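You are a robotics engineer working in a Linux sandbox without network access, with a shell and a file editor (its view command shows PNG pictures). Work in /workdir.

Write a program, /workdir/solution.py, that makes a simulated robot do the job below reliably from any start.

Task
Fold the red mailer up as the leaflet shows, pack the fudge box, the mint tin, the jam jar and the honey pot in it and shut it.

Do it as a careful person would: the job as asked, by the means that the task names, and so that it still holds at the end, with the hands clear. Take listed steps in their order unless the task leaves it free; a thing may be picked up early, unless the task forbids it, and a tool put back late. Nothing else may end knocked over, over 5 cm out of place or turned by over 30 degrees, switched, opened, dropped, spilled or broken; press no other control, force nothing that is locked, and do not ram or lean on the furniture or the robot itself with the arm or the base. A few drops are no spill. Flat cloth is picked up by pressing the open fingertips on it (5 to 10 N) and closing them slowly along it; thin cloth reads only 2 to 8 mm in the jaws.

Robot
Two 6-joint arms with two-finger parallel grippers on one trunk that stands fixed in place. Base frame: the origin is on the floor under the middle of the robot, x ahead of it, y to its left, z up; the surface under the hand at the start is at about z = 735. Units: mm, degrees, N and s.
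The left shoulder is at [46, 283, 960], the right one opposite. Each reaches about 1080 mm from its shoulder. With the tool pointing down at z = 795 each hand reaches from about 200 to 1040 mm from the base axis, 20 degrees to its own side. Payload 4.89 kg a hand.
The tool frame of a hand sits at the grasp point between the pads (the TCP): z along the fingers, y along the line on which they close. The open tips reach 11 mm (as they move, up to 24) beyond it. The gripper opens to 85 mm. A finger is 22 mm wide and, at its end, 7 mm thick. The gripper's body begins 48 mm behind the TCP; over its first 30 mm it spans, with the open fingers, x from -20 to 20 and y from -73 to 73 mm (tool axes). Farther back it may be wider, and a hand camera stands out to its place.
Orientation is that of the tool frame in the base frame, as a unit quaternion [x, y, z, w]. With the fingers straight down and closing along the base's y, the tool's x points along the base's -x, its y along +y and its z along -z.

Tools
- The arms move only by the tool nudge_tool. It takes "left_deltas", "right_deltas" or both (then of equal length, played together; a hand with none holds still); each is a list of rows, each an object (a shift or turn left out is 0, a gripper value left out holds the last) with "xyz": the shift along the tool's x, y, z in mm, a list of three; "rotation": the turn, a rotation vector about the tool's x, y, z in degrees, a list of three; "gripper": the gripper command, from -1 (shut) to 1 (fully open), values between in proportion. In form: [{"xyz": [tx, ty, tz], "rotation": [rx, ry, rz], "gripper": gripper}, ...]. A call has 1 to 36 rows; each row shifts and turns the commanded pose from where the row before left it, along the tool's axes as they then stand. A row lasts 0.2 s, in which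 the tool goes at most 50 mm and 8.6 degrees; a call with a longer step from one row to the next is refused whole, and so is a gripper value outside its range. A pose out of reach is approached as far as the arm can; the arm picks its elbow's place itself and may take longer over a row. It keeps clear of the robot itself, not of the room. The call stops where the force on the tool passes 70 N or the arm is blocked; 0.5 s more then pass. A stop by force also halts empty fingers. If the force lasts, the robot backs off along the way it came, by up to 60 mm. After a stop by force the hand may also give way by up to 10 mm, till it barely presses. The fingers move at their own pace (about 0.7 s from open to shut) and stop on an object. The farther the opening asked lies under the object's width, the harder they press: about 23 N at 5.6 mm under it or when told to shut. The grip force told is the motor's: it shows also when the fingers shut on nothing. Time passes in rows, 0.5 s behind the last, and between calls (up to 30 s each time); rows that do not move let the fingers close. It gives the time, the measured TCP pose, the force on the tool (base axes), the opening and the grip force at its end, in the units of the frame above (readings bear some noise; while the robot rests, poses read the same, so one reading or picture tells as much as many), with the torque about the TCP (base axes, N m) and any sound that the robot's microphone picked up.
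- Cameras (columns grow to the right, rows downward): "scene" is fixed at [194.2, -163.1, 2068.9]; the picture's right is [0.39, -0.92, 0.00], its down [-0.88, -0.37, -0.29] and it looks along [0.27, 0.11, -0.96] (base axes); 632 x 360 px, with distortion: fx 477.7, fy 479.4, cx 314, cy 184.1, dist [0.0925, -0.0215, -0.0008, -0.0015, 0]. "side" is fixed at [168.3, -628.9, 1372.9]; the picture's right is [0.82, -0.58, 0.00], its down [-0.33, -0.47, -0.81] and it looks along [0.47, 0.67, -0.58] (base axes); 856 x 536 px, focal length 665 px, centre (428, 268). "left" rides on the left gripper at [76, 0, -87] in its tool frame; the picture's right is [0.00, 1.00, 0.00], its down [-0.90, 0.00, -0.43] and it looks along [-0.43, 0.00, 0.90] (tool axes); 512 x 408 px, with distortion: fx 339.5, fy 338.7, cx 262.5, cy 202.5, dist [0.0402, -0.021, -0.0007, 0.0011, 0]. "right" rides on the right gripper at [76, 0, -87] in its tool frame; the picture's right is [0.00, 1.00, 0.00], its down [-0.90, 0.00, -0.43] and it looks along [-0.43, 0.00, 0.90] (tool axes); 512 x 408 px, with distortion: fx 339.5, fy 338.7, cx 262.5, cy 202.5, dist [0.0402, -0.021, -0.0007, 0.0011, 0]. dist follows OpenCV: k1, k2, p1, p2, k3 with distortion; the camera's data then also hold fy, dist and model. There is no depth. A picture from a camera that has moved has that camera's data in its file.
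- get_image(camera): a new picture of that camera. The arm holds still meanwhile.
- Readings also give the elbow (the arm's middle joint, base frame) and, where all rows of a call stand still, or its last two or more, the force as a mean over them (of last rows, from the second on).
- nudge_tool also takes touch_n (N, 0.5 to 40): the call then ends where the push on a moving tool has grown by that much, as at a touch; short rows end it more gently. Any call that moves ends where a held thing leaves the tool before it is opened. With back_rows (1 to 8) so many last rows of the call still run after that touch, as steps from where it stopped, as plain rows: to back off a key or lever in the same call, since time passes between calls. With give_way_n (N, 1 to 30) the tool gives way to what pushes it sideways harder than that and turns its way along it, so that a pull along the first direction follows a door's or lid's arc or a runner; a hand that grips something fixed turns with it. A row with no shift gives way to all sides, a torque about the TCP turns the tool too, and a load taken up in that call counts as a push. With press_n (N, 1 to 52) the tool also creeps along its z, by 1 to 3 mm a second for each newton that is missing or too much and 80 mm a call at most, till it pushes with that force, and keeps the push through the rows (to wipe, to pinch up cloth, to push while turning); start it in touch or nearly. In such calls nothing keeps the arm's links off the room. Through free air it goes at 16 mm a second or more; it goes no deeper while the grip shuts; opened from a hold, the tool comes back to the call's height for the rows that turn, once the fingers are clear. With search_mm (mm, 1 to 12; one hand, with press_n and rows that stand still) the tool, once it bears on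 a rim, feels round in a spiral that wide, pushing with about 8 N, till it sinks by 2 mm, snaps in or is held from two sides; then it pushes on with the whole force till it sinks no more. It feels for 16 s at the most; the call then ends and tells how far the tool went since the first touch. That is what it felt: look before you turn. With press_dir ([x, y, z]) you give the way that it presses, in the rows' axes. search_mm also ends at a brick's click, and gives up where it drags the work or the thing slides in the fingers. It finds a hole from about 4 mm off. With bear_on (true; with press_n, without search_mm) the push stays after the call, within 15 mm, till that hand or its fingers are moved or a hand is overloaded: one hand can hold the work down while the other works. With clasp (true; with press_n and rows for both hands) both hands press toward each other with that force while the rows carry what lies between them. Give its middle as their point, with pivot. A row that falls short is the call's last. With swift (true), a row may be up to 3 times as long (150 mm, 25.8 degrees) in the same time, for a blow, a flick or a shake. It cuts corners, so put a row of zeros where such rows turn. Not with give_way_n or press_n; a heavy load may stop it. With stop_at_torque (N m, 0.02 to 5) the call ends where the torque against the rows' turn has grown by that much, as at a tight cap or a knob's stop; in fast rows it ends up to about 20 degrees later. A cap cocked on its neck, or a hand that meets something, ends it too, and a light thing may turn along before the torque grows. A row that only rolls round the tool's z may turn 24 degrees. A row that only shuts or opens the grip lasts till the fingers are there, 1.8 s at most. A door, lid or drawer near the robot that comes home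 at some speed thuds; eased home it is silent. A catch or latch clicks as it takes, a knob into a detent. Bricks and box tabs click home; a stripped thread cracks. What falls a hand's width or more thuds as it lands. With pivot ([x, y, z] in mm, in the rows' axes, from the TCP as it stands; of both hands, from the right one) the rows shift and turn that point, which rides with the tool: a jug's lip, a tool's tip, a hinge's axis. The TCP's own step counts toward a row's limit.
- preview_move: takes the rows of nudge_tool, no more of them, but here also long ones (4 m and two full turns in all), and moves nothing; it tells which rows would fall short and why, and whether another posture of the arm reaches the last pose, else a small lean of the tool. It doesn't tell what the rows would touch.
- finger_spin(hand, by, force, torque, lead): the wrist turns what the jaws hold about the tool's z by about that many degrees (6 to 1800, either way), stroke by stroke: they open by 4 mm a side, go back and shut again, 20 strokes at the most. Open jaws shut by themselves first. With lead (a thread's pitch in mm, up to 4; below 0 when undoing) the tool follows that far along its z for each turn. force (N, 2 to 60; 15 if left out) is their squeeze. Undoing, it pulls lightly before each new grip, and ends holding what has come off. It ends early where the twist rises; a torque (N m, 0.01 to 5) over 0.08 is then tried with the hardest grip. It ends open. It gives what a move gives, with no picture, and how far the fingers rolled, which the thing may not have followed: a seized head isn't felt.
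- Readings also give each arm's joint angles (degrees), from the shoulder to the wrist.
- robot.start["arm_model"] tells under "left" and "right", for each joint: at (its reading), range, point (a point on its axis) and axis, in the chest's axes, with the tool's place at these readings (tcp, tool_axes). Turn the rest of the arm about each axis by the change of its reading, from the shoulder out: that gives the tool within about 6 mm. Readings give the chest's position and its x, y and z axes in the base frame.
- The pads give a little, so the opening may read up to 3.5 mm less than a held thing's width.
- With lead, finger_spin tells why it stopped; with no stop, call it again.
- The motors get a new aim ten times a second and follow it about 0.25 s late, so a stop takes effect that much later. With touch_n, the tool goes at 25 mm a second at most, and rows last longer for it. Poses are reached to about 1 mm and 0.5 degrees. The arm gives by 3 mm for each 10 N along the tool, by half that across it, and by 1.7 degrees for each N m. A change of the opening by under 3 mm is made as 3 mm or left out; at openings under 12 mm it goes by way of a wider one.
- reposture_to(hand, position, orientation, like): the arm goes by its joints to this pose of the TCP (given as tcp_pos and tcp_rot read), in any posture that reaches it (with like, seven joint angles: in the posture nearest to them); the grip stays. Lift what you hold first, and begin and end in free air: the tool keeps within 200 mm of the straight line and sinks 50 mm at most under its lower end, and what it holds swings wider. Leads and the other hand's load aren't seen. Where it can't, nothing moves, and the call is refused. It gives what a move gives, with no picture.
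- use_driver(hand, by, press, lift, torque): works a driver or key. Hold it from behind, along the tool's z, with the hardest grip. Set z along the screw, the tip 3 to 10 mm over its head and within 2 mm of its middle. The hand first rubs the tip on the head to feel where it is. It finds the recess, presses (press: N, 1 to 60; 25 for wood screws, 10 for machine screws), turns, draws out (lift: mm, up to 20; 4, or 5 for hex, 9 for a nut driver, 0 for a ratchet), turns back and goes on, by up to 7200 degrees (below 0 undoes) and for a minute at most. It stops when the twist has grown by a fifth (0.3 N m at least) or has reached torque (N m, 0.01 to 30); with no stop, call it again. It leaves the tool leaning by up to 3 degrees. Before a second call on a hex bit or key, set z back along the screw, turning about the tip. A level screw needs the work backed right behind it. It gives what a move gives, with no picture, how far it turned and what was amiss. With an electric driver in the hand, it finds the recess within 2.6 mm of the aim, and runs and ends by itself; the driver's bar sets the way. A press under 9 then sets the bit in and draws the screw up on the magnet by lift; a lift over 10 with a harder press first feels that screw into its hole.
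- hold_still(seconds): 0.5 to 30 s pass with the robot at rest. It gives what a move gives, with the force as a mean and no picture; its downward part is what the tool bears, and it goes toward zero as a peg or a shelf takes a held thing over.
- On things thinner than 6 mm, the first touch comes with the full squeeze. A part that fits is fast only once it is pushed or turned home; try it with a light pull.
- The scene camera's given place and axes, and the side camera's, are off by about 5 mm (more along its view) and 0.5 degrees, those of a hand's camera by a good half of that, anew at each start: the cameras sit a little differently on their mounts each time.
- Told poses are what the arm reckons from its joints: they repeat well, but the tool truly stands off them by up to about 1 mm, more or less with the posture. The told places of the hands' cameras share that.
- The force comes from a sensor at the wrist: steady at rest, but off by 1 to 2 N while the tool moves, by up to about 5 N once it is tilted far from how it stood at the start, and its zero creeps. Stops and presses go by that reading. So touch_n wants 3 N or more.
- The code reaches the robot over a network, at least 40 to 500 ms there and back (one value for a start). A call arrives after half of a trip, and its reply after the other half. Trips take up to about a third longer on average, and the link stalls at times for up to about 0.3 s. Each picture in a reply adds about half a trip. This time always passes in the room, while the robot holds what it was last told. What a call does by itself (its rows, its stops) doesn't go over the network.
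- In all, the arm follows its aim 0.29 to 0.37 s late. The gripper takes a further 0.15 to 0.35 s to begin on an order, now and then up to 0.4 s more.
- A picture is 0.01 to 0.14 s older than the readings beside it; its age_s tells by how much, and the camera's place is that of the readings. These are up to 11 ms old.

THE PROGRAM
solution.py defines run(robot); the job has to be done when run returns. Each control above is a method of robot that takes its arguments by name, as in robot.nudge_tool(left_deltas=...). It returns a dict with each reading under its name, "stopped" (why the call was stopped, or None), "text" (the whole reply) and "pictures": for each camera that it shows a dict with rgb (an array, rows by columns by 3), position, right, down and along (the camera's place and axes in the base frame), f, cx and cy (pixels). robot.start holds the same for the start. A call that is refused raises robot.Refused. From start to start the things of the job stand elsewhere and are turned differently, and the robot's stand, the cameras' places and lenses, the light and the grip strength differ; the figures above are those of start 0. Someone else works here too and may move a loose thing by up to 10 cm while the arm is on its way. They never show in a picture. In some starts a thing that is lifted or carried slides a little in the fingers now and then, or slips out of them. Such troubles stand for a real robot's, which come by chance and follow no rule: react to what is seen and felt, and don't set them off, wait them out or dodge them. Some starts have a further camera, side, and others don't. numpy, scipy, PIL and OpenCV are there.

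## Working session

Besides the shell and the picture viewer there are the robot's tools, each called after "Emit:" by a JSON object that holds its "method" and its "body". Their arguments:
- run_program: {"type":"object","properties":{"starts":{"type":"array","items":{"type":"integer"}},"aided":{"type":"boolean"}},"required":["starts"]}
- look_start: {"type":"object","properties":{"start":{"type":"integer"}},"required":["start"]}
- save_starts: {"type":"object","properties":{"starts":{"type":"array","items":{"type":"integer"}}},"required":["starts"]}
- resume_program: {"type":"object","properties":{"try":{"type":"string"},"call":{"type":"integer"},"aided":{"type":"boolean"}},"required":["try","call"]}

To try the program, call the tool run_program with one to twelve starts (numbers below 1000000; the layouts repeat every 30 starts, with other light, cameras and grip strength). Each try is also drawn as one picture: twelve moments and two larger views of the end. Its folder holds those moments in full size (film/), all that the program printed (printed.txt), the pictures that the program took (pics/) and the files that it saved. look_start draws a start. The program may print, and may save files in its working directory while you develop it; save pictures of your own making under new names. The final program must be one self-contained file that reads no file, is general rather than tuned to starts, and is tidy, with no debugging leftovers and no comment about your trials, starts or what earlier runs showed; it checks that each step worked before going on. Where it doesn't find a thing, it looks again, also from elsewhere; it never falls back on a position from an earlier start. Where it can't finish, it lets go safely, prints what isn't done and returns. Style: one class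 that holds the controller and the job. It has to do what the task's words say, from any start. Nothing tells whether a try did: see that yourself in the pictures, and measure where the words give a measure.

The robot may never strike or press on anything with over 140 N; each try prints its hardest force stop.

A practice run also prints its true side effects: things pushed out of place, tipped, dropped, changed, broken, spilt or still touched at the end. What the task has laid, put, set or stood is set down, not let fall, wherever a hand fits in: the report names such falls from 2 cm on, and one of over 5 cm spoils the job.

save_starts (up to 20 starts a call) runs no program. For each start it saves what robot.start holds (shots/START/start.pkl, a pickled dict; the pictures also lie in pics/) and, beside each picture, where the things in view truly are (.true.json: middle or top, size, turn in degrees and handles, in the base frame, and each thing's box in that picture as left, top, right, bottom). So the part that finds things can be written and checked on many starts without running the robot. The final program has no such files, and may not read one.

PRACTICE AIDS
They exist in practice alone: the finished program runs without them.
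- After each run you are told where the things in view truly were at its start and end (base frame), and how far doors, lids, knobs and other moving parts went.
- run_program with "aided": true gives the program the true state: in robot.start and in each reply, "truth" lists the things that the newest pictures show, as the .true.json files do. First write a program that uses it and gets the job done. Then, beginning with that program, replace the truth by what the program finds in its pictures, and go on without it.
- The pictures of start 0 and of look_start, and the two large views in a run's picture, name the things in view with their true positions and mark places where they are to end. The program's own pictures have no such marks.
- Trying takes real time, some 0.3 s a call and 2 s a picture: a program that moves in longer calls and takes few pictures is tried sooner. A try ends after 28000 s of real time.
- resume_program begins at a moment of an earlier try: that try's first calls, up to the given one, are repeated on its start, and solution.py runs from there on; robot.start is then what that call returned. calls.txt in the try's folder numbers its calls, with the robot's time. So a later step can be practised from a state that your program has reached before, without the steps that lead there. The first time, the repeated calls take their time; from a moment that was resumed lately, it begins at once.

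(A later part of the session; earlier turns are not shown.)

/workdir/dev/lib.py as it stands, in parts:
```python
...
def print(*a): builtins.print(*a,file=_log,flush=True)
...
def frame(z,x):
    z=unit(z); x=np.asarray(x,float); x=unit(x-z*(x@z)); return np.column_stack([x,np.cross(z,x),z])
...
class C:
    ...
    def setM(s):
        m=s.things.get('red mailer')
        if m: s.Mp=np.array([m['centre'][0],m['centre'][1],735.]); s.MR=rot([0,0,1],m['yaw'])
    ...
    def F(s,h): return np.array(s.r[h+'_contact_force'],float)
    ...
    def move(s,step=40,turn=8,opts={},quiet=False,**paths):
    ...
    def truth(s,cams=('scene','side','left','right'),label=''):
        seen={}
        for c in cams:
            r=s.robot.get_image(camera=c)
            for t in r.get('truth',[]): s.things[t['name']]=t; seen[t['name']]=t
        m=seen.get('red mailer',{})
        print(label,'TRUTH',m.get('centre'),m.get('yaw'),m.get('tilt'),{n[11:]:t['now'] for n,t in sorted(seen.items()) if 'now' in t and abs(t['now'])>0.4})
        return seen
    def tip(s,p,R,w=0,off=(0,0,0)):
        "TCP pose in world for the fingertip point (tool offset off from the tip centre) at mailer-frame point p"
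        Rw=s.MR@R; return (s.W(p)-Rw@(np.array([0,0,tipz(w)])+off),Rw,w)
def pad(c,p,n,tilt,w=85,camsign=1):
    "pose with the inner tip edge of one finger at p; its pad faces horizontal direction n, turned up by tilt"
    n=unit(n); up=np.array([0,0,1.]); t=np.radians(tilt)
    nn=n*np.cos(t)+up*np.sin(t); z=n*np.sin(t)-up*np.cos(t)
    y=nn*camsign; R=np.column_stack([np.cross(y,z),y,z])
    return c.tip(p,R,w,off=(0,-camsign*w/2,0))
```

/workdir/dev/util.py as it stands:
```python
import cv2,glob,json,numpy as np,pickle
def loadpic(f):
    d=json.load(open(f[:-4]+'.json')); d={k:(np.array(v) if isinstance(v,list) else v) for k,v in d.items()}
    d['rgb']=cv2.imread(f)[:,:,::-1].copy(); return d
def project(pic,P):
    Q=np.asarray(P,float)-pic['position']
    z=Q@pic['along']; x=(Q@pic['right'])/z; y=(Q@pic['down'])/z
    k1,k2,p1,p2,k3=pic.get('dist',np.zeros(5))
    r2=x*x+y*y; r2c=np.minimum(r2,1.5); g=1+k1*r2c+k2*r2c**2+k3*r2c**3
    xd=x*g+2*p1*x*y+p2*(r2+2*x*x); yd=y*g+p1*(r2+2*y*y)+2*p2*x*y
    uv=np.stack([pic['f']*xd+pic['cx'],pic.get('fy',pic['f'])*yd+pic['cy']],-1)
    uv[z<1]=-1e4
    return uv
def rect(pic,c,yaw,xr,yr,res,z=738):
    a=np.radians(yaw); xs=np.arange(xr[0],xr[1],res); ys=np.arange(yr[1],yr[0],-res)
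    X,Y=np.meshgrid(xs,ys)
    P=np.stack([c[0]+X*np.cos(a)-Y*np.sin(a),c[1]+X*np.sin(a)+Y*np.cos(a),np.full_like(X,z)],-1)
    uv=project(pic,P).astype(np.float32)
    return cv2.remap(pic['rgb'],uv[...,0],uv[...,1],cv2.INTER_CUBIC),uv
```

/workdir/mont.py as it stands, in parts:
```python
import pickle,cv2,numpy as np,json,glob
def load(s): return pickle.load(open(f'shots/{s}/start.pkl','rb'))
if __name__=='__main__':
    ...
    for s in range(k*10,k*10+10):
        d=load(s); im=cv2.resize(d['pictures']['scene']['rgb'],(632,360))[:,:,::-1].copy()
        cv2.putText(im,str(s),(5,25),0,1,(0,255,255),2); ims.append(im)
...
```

```bash
cd /workdir; cat log.txt
```

```text
[612. -38. 735.]
t4.5 l at [-74.2   0.5  22.6] err [ 0.4 -0.4  8.2] F [ 0.3 -5.3 18.2] w 0.0 
inner85
  d 4 -> x 4.6 z -0.2 F [-1.1 -1.6  2.3]
  d 1 -> x 1.5 z -0.2 F [-0.7 -0.6  3.6]
  d 0 -> x 0.2 z -0.3 F [-0.4 -0.3  3.2]
  d -1 -> x -0.4 z -0.2 F [-0.7 -0.4  2.7]
  d -2 -> x -1.1 z 1.2 F [ 1.7 -1.   6.7]
  d -3 -> x -2.1 z 1.5 F [ 1.9 -1.6  7.5]
  d -4 -> x -2.4 z 1.3 F [ 1.7 -2.9  6.9]
  d -5 -> x -3.9 z 1.5 F [ 2.  -1.8  8.1]
  d -8 -> x -7.0 z 1.8 F [ 1.2 -0.9  7.3]
inner40 t12
  d 4 -> x 4.9 z 0.4 F [ 0.1 -1.7  5.5]
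  d 1 -> x 1.5 z 0.5 F [-0.3 -0.8  4. ]
  d 0 -> x 0.7 z 0.6 F [ 0.1 -0.8  5.7]
  d -1 -> x -0.6 z 0.6 F [ 0.2 -2.1  6.4]
  d -2 -> x -1.2 z 1.7 F [ 1.3 -0.3  6.5]
  d -3 -> x -1.9 z 2.2 F [ 2.  -2.5  7.9]
  d -4 -> x -2.4 z 2.3 F [ 1.8 -1.6  7.9]
  d -5 -> x -4.2 z 2.4 F [ 1.8 -1.6  8.7]
  d -8 -> x -7.1 z 2.5 F [ 1.9 -1.6  8.6]
outer
  d 4 -> x 4.2 z -0.2 F [-0.7  0.9  0.9]
  d 1 -> x 1.8 z -0.2 F [-0.5  1.5  1.5]
  d 0 -> x 0.4 z -0.5 F [-0.4  0.   0.7]
  d -1 -> x -0.1 z -0.5 F [-0.5 -0.4  0.8]
  d -2 -> x -1.3 z -0.3 F [ 0.9 -0.3  1.6]
  d -3 -> x -1.7 z -0.3 F [2.9 0.2 1.8]
  d -4 -> x -2.1 z -0.3 F [3.8 0.6 0.3]
  d -5 -> x -2.5 z -0.3 F [ 6.4 -1.3  2.7]
  d -8 -> x -4.1 z -0.3 F [10.2  0.2  1.3]
side
  d 4 -> x 4.4 z -0.2 F [-0.7  1.3  2.1]
  d 1 -> x 1.5 z -0.4 F [-0.4  1.3  2. ]
  d 0 -> x -0.0 z -0.5 F [-0.5  0.4  1.3]
  d -1 -> x -0.6 z -0.2 F [-0.2  0.7  2.4]
  d -2 -> x -1.9 z -0.3 F [-0.5  0.2  1.1]
  d -3 -> x -2.3 z 2.3 F [ 0.7 -1.2  6.9]
  d -4 -> x -3.4 z 2.6 F [ 0.8 -1.2  7.7]
  d -5 -> x -4.4 z 2.5 F [ 1.3 -1.9  9.1]
  d -8 -> x -7.7 z 2.4 F [ 0.1 -2.1  7.8]
139.9183509349823
```

```bash
cd /workdir; cat > solution.py <<'E'
import sys; sys.path.insert(0,'/workdir/dev')
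from lib import *
def run(robot):
    t0=time.time()
    c=C(robot); print(c.Mp)
    RL=frame([0.6,0,-0.8],[0,-1,0]); 
    P=lambda y,z,t=4: pad(c,[45,-y,z],[0,1,0],t,w=70,camsign=-1)
    print(P(0,0)[1])
    def A(a,r,off=0,t=4):
        a=np.radians(a); return P(61.5+r*np.cos(a)+(1.5+off)*np.sin(a),1.5+r*np.sin(a)-(1.5+off)*np.cos(a),t)
    c.move(left=[c.tip([-70,0,60],RL),c.tip([-70,0,20],RL)],right=[P(135,60),P(135,20)])
    c.move(left=[c.tip([-70,0,-4],RL)]*3,right=[P(129,-1)]*3,step=5)
    y=126
    while y>118:
        c.move(right=[P(y,-1)]*3,step=2)
        if (c.MR.T@c.F('right'))[1]<-2.5: break
        y-=1
    r=y-61.5
    for a in (4,8,14,22,32,45):
        c.move(right=[A(a,r,off=a/15)]*2,step=3)
        if a in (8,22): c.truth(('right',),f'a {a}')
    for a0,a in ((45,45),(45,90),(70,120),(90,150)):
        c.move(right=[A(b,52) for b in np.linspace(a0,a,8)]+[A(a,52)]*3,step=8)
        c.truth(('right',),f'held {a}')
        c.move(right=[A(b,50) for b in np.linspace(a,max(a-80,8),8)],step=8)
        c.truth(('right',),'released')
        robot.hold_still(seconds=2)
        c.truth(('right',),'later')
    print(time.time()-t0)
E
```

```text
(no output)
```

Emit:
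{"method": "run_program", "body": {"starts": [23], "aided": true}}

```text
start 23: the program ran to its end; ended at 65 s after 40 calls; force stops 0; side effects: gift box is still touched; picture: runs/011_start23/film.png
truly, at the start (base frame, mm): red mailer middle [612.0, -38.0, 736.0], turned -102.0 degrees; fudge box middle [820.0, -294.0, 746.0], turned 84.0 degrees; red mailer inside top [616.0, -39.0, 738.0], turned -102.0 degrees; mint tin middle [570.0, -405.0, 747.0], turned -159.0 degrees; jam jar middle [611.0, 277.0, 753.0], turned 24.0 degrees; honey pot middle [839.0, 176.0, 753.0], turned 43.0 degrees; red mailer left inner wall middle [653.0, 157.0, 736.0], turned to 0.0 degrees (shut 90.0, open 0.0); red mailer left wall top middle [646.0, 123.0, 736.0], turned to 0.0 degrees (shut 90.0, open 0.0); red mailer left front ear middle [548.0, 101.0, 736.0], turned to -0.0 degrees (shut 90.0, open 0.0); red mailer left outer wall middle [639.0, 89.0, 736.0], turned to 0.0 degrees (shut 90.0, open 0.0); red mailer right inner wall middle [570.0, -233.0, 736.0], turned to 0.0 degrees (shut 90.0, open 0.0); red mailer right wall top middle [577.0, -199.0, 736.0], turned to 0.0 degrees (shut 90.0, open 0.0); red mailer right outer wall middle [584.0, -165.0, 736.0], turned to 0.0 degrees (shut 90.0, open 0.0); red mailer left back ear middle [727.0, 63.0, 736.0], turned to 0.0 degrees (shut 90.0, open 0.0); red mailer right back ear middle [676.0, -177.0, 736.0], turned to 0.0 degrees (shut 90.0, open 0.0); red mailer right front ear middle [496.0, -138.0, 736.0], turned to -0.0 degrees (shut 90.0, open 0.0)
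truly, at the end (base frame, mm): red mailer middle [614.0, -38.0, 736.0], turned -102.0 degrees; fudge box middle [820.0, -294.0, 746.0], turned 84.0 degrees; red mailer inside top [617.0, -39.0, 738.0], turned -102.0 degrees; mint tin middle [570.0, -405.0, 747.0], turned -159.0 degrees; jam jar middle [611.0, 277.0, 753.0], turned 24.0 degrees; honey pot middle [839.0, 176.0, 753.0], turned 43.0 degrees; red mailer left outer wall middle [640.0, 89.0, 736.0], turned to 0.0 degrees (shut 90.0, open 0.0); red mailer left wall top middle [647.0, 123.0, 737.0], turned to -0.0 degrees (shut 90.0, open 0.0); red mailer front wall middle [523.0, -19.0, 737.0], turned to 0.6 degrees (shut 90.0, open 0.0); red mailer left back ear middle [728.0, 63.0, 737.0], turned to 0.0 degrees (shut 90.0, open 0.0); red mailer left front ear middle [548.0, 100.0, 737.0], turned to 0.0 degrees (shut 90.0, open 0.0); red mailer right front ear middle [499.0, -140.0, 737.0], turned to -0.0 degrees (shut 90.0, open 0.0); red mailer left inner wall middle [654.0, 157.0, 737.0], turned to -0.0 degrees (shut 90.0, open 0.0); red mailer right outer wall middle [587.0, -165.0, 737.0], turned to -0.0 degrees (shut 90.0, open 0.0); red mailer back wall middle [705.0, -57.0, 736.0], turned to 0.0 degrees (shut 90.0, open 0.0); red mailer right wall top middle [580.0, -200.0, 737.0], turned to -0.0 degrees (shut 90.0, open 0.0)
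truly, parts that move: red mailer left inner wall turns from 90 (shut) to 0 (open) degrees: 0 at the start, 0 to 0 on the way, -0 at the end; red mailer left wall top turns from 90 (shut) to 0 (open) degrees: 0 at the start, 0 to 0 on the way, -0 at the end; red mailer left front ear turns from 90 (shut) to 0 (open) degrees: -0 at the start, -0 to -0 on the way, 0 at the end; red mailer left outer wall turns from 90 (shut) to 0 (open) degrees: 0 at the start, 0 to 0 on the way, 0 at the end; red mailer right inner wall turns from 90 (shut) to 0 (open) degrees: 0 at the start, 0 to 0 on the way, 0 at the end; red mailer right wall top turns from 90 (shut) to 0 (open) degrees: 0 at the start, 0 to 0 on the way, -0 at the end; red mailer right outer wall turns from 90 (shut) to 0 (open) degrees: 0 at the start, 0 to 0 on the way, -0 at the end; red mailer left back ear turns from 90 (shut) to 0 (open) degrees: 0 at the start, 0 to 0 on the way, 0 at the end
```

```bash
cd /workdir; cat log.txt
```

```text
[612. -38. 735.]
[[-0.2 -1.   0.1]
 [-1.   0.2 -0. ]
 [ 0.  -0.1 -1. ]]
t2.9 l at [-84.6  -0.3  40. ] err [-0.3  0.1  0.6] F [-0.4  1.1 -0.7] w 0.0 
t2.9 r at [  45.7 -101.9   38.6] err [-0.8 -0.5 -0.2] F [-0.1 -0.3  0. ] w 70.4 
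t5.1 l at [-84.5   0.1  22.4] err [ 0.1 -0.1  7. ] F [ 0.3 -4.  17.4] w 0.0 
t5.1 r at [ 45.2 -95.6  17.8] err [-0.4 -0.1  0. ] F [-0.2 -0.2 -0.3] w 70.4 
t6.6 r at [ 45.5 -92.6  17.6] err [-0.4 -0.5 -0.2] F [-0.3  0.3 -0.2] w 70.4 
t7.9 r at [ 46.  -91.9  17.6] err [-0.9 -0.9 -0.2] F [-0.1  0.2 -0.3] w 70.4 
t9.3 r at [ 45.2 -91.2  18. ] err [-1.  -0.   0.2] F [-0.1  0.2 -0.5] w 70.4 
t10.6 r at [ 46.  -89.9  17.3] err [-0.9 -0.8 -0.5] F [-0.9 -1.4 -1. ] w 70.4 
t12.0 r at [ 45.9 -89.6  17.3] err [-1.5 -0.6 -0.5] F [ 0.9 -2.3 -0.6] w 70.7 
t13.3 r at [ 46.1 -88.8  17.3] err [-1.7 -0.7 -0.5] F [ 0.7 -3.6 -0.2] w 70.7 
t14.7 r at [ 46.  -88.8  21.5] err [-1.7 -0.6 -1.1] F [ 1.2 -2.1 -1.5] w 70.4 
t16.0 r at [ 45.6 -87.   26. ] err [-0.2 -0.6 -0.5] F [ 0.  -0.1 -0.6] w 70.4 
a 8 TRUTH [613.0, -38.0, 736.0] -102.0 0 {'front wall': 0.6}
t17.6 r at [ 44.9 -86.3  31.8] err [-0.3  0.1 -0.5] F [-0.5 -0.1 -0.7] w 70.4 
t19.1 r at [ 46.  -84.1  39. ] err [-0.3 -0.9 -0.8] F [-0.4  0.  -0.5] w 70.4 
a 22 TRUTH [613.0, -38.0, 736.0] -102.0 0 {'front wall': 0.6}
t21.0 r at [ 45.8 -80.1  48.1] err [-0.2 -0.7 -0.6] F [-0.2 -0.1 -1.1] w 70.4 
t23.0 r at [ 45.4 -73.1  58.4] err [-0.2 -0.4 -0.7] F [-0.3 -0.3 -0.2] w 70.4 
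t26.1 r at [ 45.4 -65.8  55.8] err [-0.3 -0.3 -0.2] F [-0.2 -0.4 -0.2] w 70.4 
held 45 TRUTH [613.0, -38.0, 736.0] -102.0 0 {'front wall': 0.6}
t28.6 r at [ 45.5 -77.1  25.3] err [ 0.2 -0.6 -0.4] F [-0.3  0.3 -0.2] w 70.4 
released TRUTH [613.0, -38.0, 736.0] -102.0 0 {'front wall': 0.6}
later TRUTH [613.0, -38.0, 736.0] -102.0 0 {'front wall': 0.6}
t35.4 r at [ 45.9 -28.9  72.6] err [ 0.1 -1.   0.3] F [-0.2 -0.6 -0.4] w 70.4 
held 90 TRUTH [613.0, -38.0, 736.0] -102.0 0 {'front wall': 0.6}
t39.4 r at [ 45.1 -77.   27.6] err [ 0.2 -0.1  0.1] F [-0.4  0.7 -0.1] w 70.4 
released TRUTH [613.0, -38.0, 736.0] -102.0 0 {'front wall': 0.6}
later TRUTH [613.0, -38.0, 736.0] -102.0 0 {'front wall': 0.6}
t46.6 r at [45.7 -3.1 66.4] err [-0.2 -0.7  0.4] F [-0.3 -0.2  0.1] w 70.4 
held 120 TRUTH [613.0, -38.0, 736.0] -102.0 0 {'front wall': 0.6}
t50.6 r at [ 45.4 -67.2  51.8] err [-0.3 -0.3  0.6] F [-0.4  0.3 -0.2] w 70.4 
released TRUTH [613.0, -38.0, 736.0] -102.0 0 {'front wall': 0.6}
later TRUTH [613.0, -38.0, 736.0] -102.0 0 {'front wall': 0.6}
t57.5 r at [45.7 16.  48.1] err [-0.6 -0.5  0.5] F [ 0.1 -0.1  0. ] w 70.4 
held 150 TRUTH [613.0, -38.0, 736.0] -102.0 0 {'front wall': 0.6}
t61.5 r at [ 45.8 -46.4  67.3] err [-0.3 -0.8  0.6] F [-0.4  0.3 -0.4] w 70.4 
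released TRUTH [614.0, -38.0, 736.0] -102.0 0 {'front wall': 0.6}
later TRUTH [614.0, -38.0, 736.0] -102.0 0 {'front wall': 0.6}
100.87413048744202
```

```bash
cd /workdir; cat > solution.py <<'E'
import sys; sys.path.insert(0,'/workdir/dev')
from lib import *
def run(robot):
    t0=time.time()
    c=C(robot); print(c.Mp)
    RL=frame([0.57,0,-0.82],[1,0,0]); 
    P=lambda y,z,t=4: pad(c,[45,-y,z],[0,1,0],t,w=70,camsign=-1)
    def A(a,r,off=0,t=4):
        a=np.radians(a); return P(61.5+r*np.cos(a)+(1.5+off)*np.sin(a),1.5+r*np.sin(a)-(1.5+off)*np.cos(a),t)
    c.move(left=[c.tip([-55,15,60],RL,60),c.tip([-55,15,20],RL,60)],right=[P(135,60),P(135,20)])
    c.move(left=[c.tip([-55,15,1],RL,60)]*3,right=[P(129,-2)]*3,step=5)
    for tr in range(3):
        y=126
        while y>116:
            c.move(right=[P(y,-2)]*2,step=2)
            if (c.MR.T@c.F('right'))[1]<-4.0: break
            y-=1.5
        r=y-61.5
        c.move(right=[A(a,r,off=1) for a in (4,8,14)],step=5)
        if c.truth(('right',),f'a 14')['red mailer front wall']['now']>8: break
        c.move(right=[P(130,15),P(130,-2)])
    else: return
    c.move(right=[A(a,r,off=1) for a in (22,32,45,45,45)],step=5)
    c.truth(('right',),f'a 45')
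    c.move(right=[A(45,r+3,off=8)],step=5)
    c.move(right=[A(20,r+8,off=8),P(130,3)],step=8)
    c.truth(('right',),f'released')
    for a0,a in ((2,60),(10,90),(30,120),(50,150)):
        c.move(right=[A(b,56) for b in np.linspace(a0,a,12)]+[A(a,56)]*3,step=8)
        c.truth(('right',),f'held {a}')
        c.move(right=[A(b,56) for b in np.linspace(a,max(a-90,3),8)],step=12)
        c.truth(('right',),'released')
    robot.hold_still(seconds=8)
    c.truth(('right',),'later')
    print(time.time()-t0)
E
```

```text
(no output)
```

Emit:
{"method": "run_program", "body": {"starts": [23], "aided": true}}

```text
start 23: the program ran to its end; ended at 70 s after 39 calls; force stops 0; side effects: gift box is still touched; picture: runs/012_start23/film.png
truly, at the start (base frame, mm): red mailer middle [612.0, -38.0, 736.0], turned -102.0 degrees; fudge box middle [820.0, -294.0, 746.0], turned 84.0 degrees; red mailer inside top [616.0, -39.0, 738.0], turned -102.0 degrees; mint tin middle [570.0, -405.0, 747.0], turned -159.0 degrees; jam jar middle [611.0, 277.0, 753.0], turned 24.0 degrees; honey pot middle [839.0, 176.0, 753.0], turned 43.0 degrees; red mailer left inner wall middle [653.0, 157.0, 736.0], turned to 0.0 degrees (shut 90.0, open 0.0); red mailer left wall top middle [646.0, 123.0, 736.0], turned to 0.0 degrees (shut 90.0, open 0.0); red mailer left front ear middle [548.0, 101.0, 736.0], turned to -0.0 degrees (shut 90.0, open 0.0); red mailer left outer wall middle [639.0, 89.0, 736.0], turned to 0.0 degrees (shut 90.0, open 0.0); red mailer right inner wall middle [570.0, -233.0, 736.0], turned to 0.0 degrees (shut 90.0, open 0.0); red mailer right wall top middle [577.0, -199.0, 736.0], turned to 0.0 degrees (shut 90.0, open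 0.0); red mailer right outer wall middle [584.0, -165.0, 736.0], turned to 0.0 degrees (shut 90.0, open 0.0); red mailer left back ear middle [727.0, 63.0, 736.0], turned to 0.0 degrees (shut 90.0, open 0.0); red mailer right back ear middle [676.0, -177.0, 736.0], turned to 0.0 degrees (shut 90.0, open 0.0); red mailer right front ear middle [496.0, -138.0, 736.0], turned to -0.0 degrees (shut 90.0, open 0.0)
truly, at the end (base frame, mm): red mailer middle [650.0, -31.0, 736.0], turned -81.0 degrees; fudge box middle [820.0, -294.0, 746.0], turned 84.0 degrees; red mailer inside top [654.0, -31.0, 738.0], turned -81.0 degrees; mint tin middle [570.0, -405.0, 747.0], turned -159.0 degrees; jam jar middle [611.0, 277.0, 753.0], turned 24.0 degrees; honey pot middle [839.0, 176.0, 753.0], turned 43.0 degrees; red mailer front wall middle [573.0, -43.0, 763.0], turned to 58.6 degrees (shut 90.0, open 0.0); red mailer left outer wall middle [631.0, 97.0, 737.0], turned to 0.0 degrees (shut 90.0, open 0.0); red mailer left front ear middle [555.0, 78.0, 762.0], turned to -1.1 degrees (shut 90.0, open 0.0); red mailer back wall middle [743.0, -18.0, 736.0], turned to 0.0 degrees (shut 90.0, open 0.0); red mailer left wall top middle [626.0, 132.0, 737.0], turned to -0.0 degrees (shut 90.0, open 0.0); red mailer right front ear middle [592.0, -164.0, 762.0], turned to -0.0 degrees (shut 90.0, open 0.0); red mailer left back ear middle [723.0, 103.0, 737.0], turned to 0.1 degrees (shut 90.0, open 0.0); red mailer left inner wall middle [621.0, 165.0, 737.0], turned to -0.0 degrees (shut 90.0, open 0.0); red mailer right outer wall middle [670.0, -160.0, 737.0], turned to 0.0 degrees (shut 90.0, open 0.0); red mailer right wall top middle [675.0, -195.0, 737.0], turned to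 -0.0 degrees (shut 90.0, open 0.0)
truly, parts that move: red mailer left inner wall turns from 90 (shut) to 0 (open) degrees: 0 at the start, 0 to 0 on the way, -0 at the end; red mailer left wall top turns from 90 (shut) to 0 (open) degrees: 0 at the start, -0.1 to 0 on the way, -0 at the end; red mailer left front ear turns from 90 (shut) to 0 (open) degrees: -0 at the start, -1.3 to -0 on the way, -1.1 at the end; red mailer left outer wall turns from 90 (shut) to 0 (open) degrees: 0 at the start, 0 to 0.1 on the way, 0 at the end; red mailer right inner wall turns from 90 (shut) to 0 (open) degrees: 0 at the start, 0 to 0 on the way, 0 at the end; red mailer right wall top turns from 90 (shut) to 0 (open) degrees: 0 at the start, 0 to 0 on the way, -0 at the end; red mailer right outer wall turns from 90 (shut) to 0 (open) degrees: 0 at the start, 0 to 0.2 on the way, 0 at the end; red mailer left back ear turns from 90 (shut) to 0 (open) degrees: 0 at the start, 0 to 0.1 on the way, 0.1 at the end
```

```bash
cd /workdir; cat log.txt
```

```text
[612. -38. 735.]
t3.1 l at [-65.1  14.8  36.2] err [-0.4 -0.7  0.6] F [-0.2  0.5 -0.5] w 60.5 
t3.1 r at [  44.8 -102.2   38.9] err [-0.9  0.4  0.1] F [-0.3  0.1 -0.3] w 70.4 
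t5.3 l at [-65.1  15.3  22.8] err [ 0.1 -0.8  6.2] F [ 0.7 -1.7 14.8] w 61.1 
t5.3 r at [ 44.9 -95.3  17.1] err [-0.1  0.1  0.3] F [-0.1  0.2 -0.2] w 70.4 
t6.6 r at [ 45.7 -92.7  16.2] err [-0.6 -0.6 -0.6] F [-0.1 -0.3  0.2] w 70.4 
t7.7 r at [ 45.8 -90.9  16.5] err [-0.3 -0.7 -0.3] F [-0.2  0.1 -0.3] w 70.4 
t8.9 r at [ 45.3 -90.1  16.9] err [-1.  -0.1  0.1] F [-1.  -2.4 -1.1] w 70.4 
t10.0 r at [ 45.5 -89.2  16.6] err [-1.5 -0.2 -0.2] F [ 1.  -4.1 -0.6] w 70.7 
t11.8 r at [ 45.5 -86.4  32.5] err [ 0.  -0.5  0.2] F [-0.2 -0.2 -0.7] w 70.4 
a 14 TRUTH [613.0, -38.0, 736.0] -102.0 0 {}
t13.1 r at [ 45.7 -96.3  16.9] err [-0.2 -0.7  0.1] F [-0.1 -0.   0. ] w 70.4 
t14.5 r at [ 44.9 -92.2  16.9] err [0.1 0.  0.1] F [ 0.  -0.2  0.3] w 70.4 
t15.6 r at [ 45.7 -90.9  16.4] err [-0.3 -0.6 -0.4] F [-0.2 -0.2  0.1] w 70.4 
t16.7 r at [ 45.6 -89.1  16.8] err [ 0.  -0.6  0. ] F [-0.5 -1.  -0.3] w 70.4 
t17.9 r at [ 45.7 -88.9  16.7] err [-1.3 -0.4 -0.1] F [-1.8 -2.9 -0.5] w 70.4 
t19.0 r at [ 45.3 -88.5  16.4] err [-2.3  0.2 -0.4] F [-0.6 -8.3  0.1] w 71.3 
t20.7 r at [ 45.7 -86.1  30.4] err [-1.1 -0.5 -1.6] F [ 0.6 -4.  -3.9] w 70.7 
a 14 TRUTH [614.0, -38.0, 736.0] -101.0 0 {'front wall': 13.0}
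t23.7 r at [ 46.  -71.8  59. ] err [-1.1 -0.8 -0.9] F [ 1.8 -3.9 -2.1] w 70.7 
a 45 TRUTH [614.0, -38.0, 736.0] -101.0 0 {'front wall': 42.4}
t25.0 r at [ 45.4 -78.2  57.5] err [-0.3 -0.4  0.5] F [-0.4  0.2 -0.3] w 70.4 
t27.0 r at [ 45.2 -96.5  22. ] err [-0.3 -0.1  0.2] F [-0.3 -0.6  0. ] w 70.4 
released TRUTH [614.0, -38.0, 736.0] -101.0 0 {'front wall': 17.4}
t31.1 r at [ 45.4 -58.   67.6] err [-1.1 -0.1 -0.4] F [ 1.  -3.3 -2.7] w 70.4 
held 60 TRUTH [614.0, -38.0, 736.0] -101.0 0 {'front wall': 58.5}
t33.7 r at [ 45.2 -83.9  21.6] err [-0.2 -0.2 -0.1] F [-0.4 -0.4 -0.3] w 70.4 
released TRUTH [614.0, -38.0, 736.0] -101.0 0 {'front wall': 28.2}
t37.6 r at [ 45.2 -30.4  76.8] err [-1.2  0.   0.5] F [-0.3 -3.8  1.1] w 70.7 
held 90 TRUTH [614.0, -38.0, 736.0] -101.0 0 {'front wall': 85.2}
t41.6 r at [ 45.5 -83.7  21.5] err [-0.  -0.5 -0.2] F [-0.2  0.2  0.1] w 70.4 
released TRUTH [614.0, -38.0, 736.0] -101.0 0 {'front wall': 43.3}
t46.1 r at [45.2 -4.7 74.1] err [-3.6  0.6  4.6] F [  2.5 -13.1  12.8] w 72.8 
held 120 TRUTH [619.0, -37.0, 736.0] -98.0 0 {'front wall': 102.7, 'left front ear': -1.3}
t50.1 r at [ 45.4 -76.8  46.2] err [ 0.  -0.4 -0.8] F [0.1 0.1 0.2] w 70.4 
released TRUTH [619.0, -37.0, 736.0] -98.0 0 {'front wall': 53.8, 'left front ear': -1.3}
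t56.8 r at [47.2 17.3 54.7] err [-3.1 -1.6  5.1] F [ 1.8 -1.8  2.1] w 70.7 stopped in row 28 (left hand): the held thing left the tool; the commanded pose is now the measured one
held 150 TRUTH [645.0, -32.0, 737.0] -83.0 0 {'front wall': 91.5, 'left front ear': -1.2}
t60.8 r at [ 43.7 -56.8  67.7] err [ 0.5  1.3 -0.3] F [-0.6  0.7 -0.1] w 70.4 
released TRUTH [650.0, -31.0, 736.0] -81.0 0 {'front wall': 58.6, 'left front ear': -1.1}
later TRUTH [650.0, -31.0, 736.0] -81.0 0 {'front wall': 58.6, 'left front ear': -1.1}
137.77390789985657
```

```bash
cd /workdir; cat > solution.py <<'E'
import sys; sys.path.insert(0,'/workdir/dev')
from lib import *
def run(robot):
    t0=time.time()
    c=C(robot); c.truth(('scene',)); c.setM(); print(c.Mp)
    RL=frame([0.45,-0.45,-0.77],[1,-1,0]); 
    RR=frame([-0.2,0.2,-1],[1,0,0])
    def A(a,r):
        a=np.radians(a); return c.tip([40,-(61.5+r*np.cos(a)+6*np.sin(a)),1.5+r*np.sin(a)-1.5*np.cos(a)],RR)
    p,R=c.cmd['left']; q,Q=c.cmd['right']
    c.move(left=[(p+[0,0,30],R)],right=[(q+c.MR@[0,-50,30],Q)])
    c.move(left=[c.tip([-20,75,30],RL,70)],right=[A(40,80)])
    c.move(left=[c.tip([-20,75,-2],RL,70)]*3,right=[A(45,52)],step=10)
    for a0,a in ((45,120),(120,135),(135,150),(60,165),(70,178)):
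        c.move(right=[A(b,52) for b in np.linspace(a0,a,10)]+[A(a,52)]*3,step=10)
        c.truth(('right',),f'held {a}')
        if a>=150:
            c.move(right=[A(b,52) for b in np.linspace(a,60,8)],step=15)
            c.truth(('right',),'released')
    robot.hold_still(seconds=20)
    c.truth(('right','side'),'later')
    print(time.time()-t0)
E
```

```text
(no output)
```

Emit:
{"method": "resume_program", "body": {"try": "012_start23", "call": 38, "aided": true}}

```text
start 23: the program ran to its end; ended at 126 s after 23 calls; force stops 0; side effects: gift box is still touched; gift box back is still touched; picture: runs/013_start23/film.png
truly, at the start (base frame, mm): red mailer middle [612.0, -38.0, 736.0], turned -102.0 degrees; fudge box middle [820.0, -294.0, 746.0], turned 84.0 degrees; red mailer inside top [616.0, -39.0, 738.0], turned -102.0 degrees; mint tin middle [570.0, -405.0, 747.0], turned -159.0 degrees; jam jar middle [611.0, 277.0, 753.0], turned 24.0 degrees; honey pot middle [839.0, 176.0, 753.0], turned 43.0 degrees; red mailer left inner wall middle [653.0, 157.0, 736.0], turned to 0.0 degrees (shut 90.0, open 0.0); red mailer left wall top middle [646.0, 123.0, 736.0], turned to 0.0 degrees (shut 90.0, open 0.0); red mailer left front ear middle [548.0, 101.0, 736.0], turned to -0.0 degrees (shut 90.0, open 0.0); red mailer left outer wall middle [639.0, 89.0, 736.0], turned to 0.0 degrees (shut 90.0, open 0.0); red mailer right inner wall middle [570.0, -233.0, 736.0], turned to 0.0 degrees (shut 90.0, open 0.0); red mailer right wall top middle [577.0, -199.0, 736.0], turned to 0.0 degrees (shut 90.0, open 0.0); red mailer right outer wall middle [584.0, -165.0, 736.0], turned to 0.0 degrees (shut 90.0, open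 0.0); red mailer left back ear middle [727.0, 63.0, 736.0], turned to 0.0 degrees (shut 90.0, open 0.0); red mailer right back ear middle [676.0, -177.0, 736.0], turned to 0.0 degrees (shut 90.0, open 0.0); red mailer right front ear middle [496.0, -138.0, 736.0], turned to -0.0 degrees (shut 90.0, open 0.0)
truly, at the end (base frame, mm): red mailer middle [654.0, -32.0, 736.0], turned -80.0 degrees; fudge box middle [820.0, -294.0, 746.0], turned 84.0 degrees; red mailer inside top [658.0, -31.0, 738.0], turned -80.0 degrees; mint tin middle [570.0, -405.0, 747.0], turned -159.0 degrees; jam jar middle [611.0, 277.0, 753.0], turned 24.0 degrees; honey pot middle [839.0, 176.0, 753.0], turned 43.0 degrees; red mailer back wall middle [746.0, -16.0, 736.0], turned to 0.0 degrees (shut 90.0, open 0.0); red mailer front wall middle [595.0, -42.0, 768.0], turned to 93.5 degrees (shut 90.0, open 0.0); red mailer right front ear middle [597.0, -159.0, 768.0], turned to -40.7 degrees (shut 90.0, open 0.0); red mailer left back ear middle [724.0, 105.0, 737.0], turned to 0.1 degrees (shut 90.0, open 0.0); red mailer lid middle [836.0, 0.0, 736.0], turned to 0.0 degrees (shut 90.0, open 0.0); red mailer left outer wall middle [632.0, 96.0, 737.0], turned to 0.3 degrees (shut 90.0, open 0.0); red mailer left lid wing middle [818.0, 109.0, 737.0], turned to 0.1 degrees (shut 90.0, open 0.0); red mailer right outer wall middle [676.0, -160.0, 737.0], turned to 0.0 degrees (shut 90.0, open 0.0); red mailer right back ear middle [765.0, -137.0, 737.0], turned to 0.2 degrees (shut 90.0, open 0.0); red mailer left wall top middle [626.0, 131.0, 737.0], turned to -0.0 degrees (shut 90.0, open 0.0)
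truly, parts that move: red mailer left inner wall turns from 90 (shut) to 0 (open) degrees: 0 at the start, 0 to 0 on the way, -0 at the end; red mailer left wall top turns from 90 (shut) to 0 (open) degrees: 0 at the start, -0.1 to 0 on the way, -0 at the end; red mailer left front ear turns from 90 (shut) to 0 (open) degrees: -0 at the start, -78.8 to -0 on the way, -78.8 at the end; red mailer left outer wall turns from 90 (shut) to 0 (open) degrees: 0 at the start, 0 to 0.3 on the way, 0.3 at the end; red mailer right inner wall turns from 90 (shut) to 0 (open) degrees: 0 at the start, 0 to 0 on the way, 0 at the end; red mailer right wall top turns from 90 (shut) to 0 (open) degrees: 0 at the start, 0 to 0 on the way, -0 at the end; red mailer right outer wall turns from 90 (shut) to 0 (open) degrees: 0 at the start, 0 to 0.2 on the way, 0 at the end; red mailer left back ear turns from 90 (shut) to 0 (open) degrees: 0 at the start, 0 to 0.1 on the way, 0.1 at the end
```

```bash
cd /workdir; cat log.txt
```

```text
 TRUTH [650.0, -31.0, 736.0] -81.0 0 {'front wall': 58.6, 'left front ear': -1.1}
[650. -31. 735.]
t71.0 l at [-55.7   3.   52.5] err [-0.1 -0.4 -1.2] F [-0.2  1.2 -1.4] w 60.5 
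t71.0 r at [  21.4 -157.7   96.8] err [-0.2 -0.2 -1. ] F [ 0.1  0.4 -0.6] w 70.4 
t73.1 l at [-26.6  82.2  41.4] err [-0.1 -0.8 -1.2] F [ 0.3  0.1 -1.3] w 70.4 
t73.1 r at [  45.3 -131.2   75.1] err [ 0.2 -0.6  0. ] F [-0.9 -0.2 -0.3] w 0.0 
t75.0 l at [-25.6  82.3  20.2] err [ 0.2 -1.7  9.6] F [ 1.9 -5.8 23.1] w 71.9 
t75.0 r at [  45.2 -107.4   60.6] err [-0.1 -0.5  0.1] F [-1.1 -0.9  0.1] w 0.0 
t78.4 r at [ 45.4 -46.1  70.2] err [-0.6 -0.8 -0.4] F [-0.9 -3.4 -0.5] w 0.0 
held 120 TRUTH [651.0, -32.0, 738.0] -81.0 2 {'back wall': 1.7, 'front wall': 120.2}
t81.9 r at [ 45.7 -34.5  62. ] err [-0.7 -1.1 -0.7] F [-0.  -5.2  0.9] w 0.0 
held 135 TRUTH [651.0, -32.0, 737.0] -81.0 0 {'front wall': 134.9, 'right front ear': -1.3}
t85.5 r at [ 45.7 -26.3  54.1] err [-2.  -1.3  2. ] F [-0.5 -8.6  7.3] w 0.0 
held 150 TRUTH [652.0, -32.0, 736.0] -81.0 0 {'front wall': 145.7, 'right front ear': -25.1}
t88.2 r at [ 45.4 -97.9  68.6] err [-0.4 -0.9 -0.5] F [-0.9  0.3 -0.6] w 0.0 
released TRUTH [652.0, -32.0, 736.0] -81.0 0 {'front wall': 82.5, 'right front ear': -8.5}
t93.5 r at [ 45.3 -19.3  43.3] err [-1.7 -0.9  3.6] F [-0.8 -7.7 11.4] w 0.0 
held 165 TRUTH [654.0, -32.0, 736.0] -80.0 0 {'front wall': 159.5, 'right front ear': -72.4}
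t96.1 r at [ 45.  -98.   68.9] err [-0.6 -0.5 -0.2] F [-0.9  0.7 -0.2] w 0.0 
released TRUTH [654.0, -32.0, 736.0] -80.0 0 {'front wall': 88.9, 'right front ear': -34.6}
t101.4 r at [ 45.4 -19.3  40.9] err [-4.8 -1.5 12.8] F [  0.7 -21.2  31.2] w 0.0 
held 178 TRUTH [654.0, -32.0, 736.0] -80.0 0 {'front wall': 162.1, 'left front ear': -78.8, 'right front ear': -78.8}
t105.1 r at [ 45.  -97.4  68.7] err [-0.  -0.4 -0.4] F [-0.6  0.5 -0.7] w 0.0 
released TRUTH [654.0, -32.0, 736.0] -80.0 0 {'front wall': 93.5, 'right front ear': -40.7}
later TRUTH [654.0, -32.0, 736.0] -80.0 0 {'front wall': 93.5, 'right front ear': -40.7}
94.51866888999939
```

```bash
cd /workdir; python3 -m pip list 2>/dev/null | head -40; which gcc g++ cc; python3 - <<'E'
import sys; sys.path.insert(0,'dev')
from util import *
ims=[]
for s in range(30):
    d=pickle.load(open(f'shots/{s}/start.pkl','rb'))
    im,_=rect(d['pictures']['scene'],[0,0],-90,(-900,900),(150,1250),5,z=735)
    im=im[:,:,::-1].copy(); cv2.putText(im,str(s),(5,20),0,0.7,(0,255,255),2)
    for x in (400,600,800): cv2.drawMarker(im,(180,(1250-x)//5),(255,255,255),cv2.MARKER_CROSS,8)
    ims.append(im)
cv2.imwrite('v0.png',np.vstack([np.hstack(ims[i:i+5]) for i in range(0,30,5)]))
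E
```

```text
which: no gcc in (/usr/local/sbin:/usr/local/bin:/usr/sbin:/usr/bin:/sbin:/bin)
which: no g++ in (/usr/local/sbin:/usr/local/bin:/usr/sbin:/usr/bin:/sbin:/bin)
which: no cc in (/usr/local/sbin:/usr/local/bin:/usr/sbin:/usr/bin:/sbin:/bin)
```

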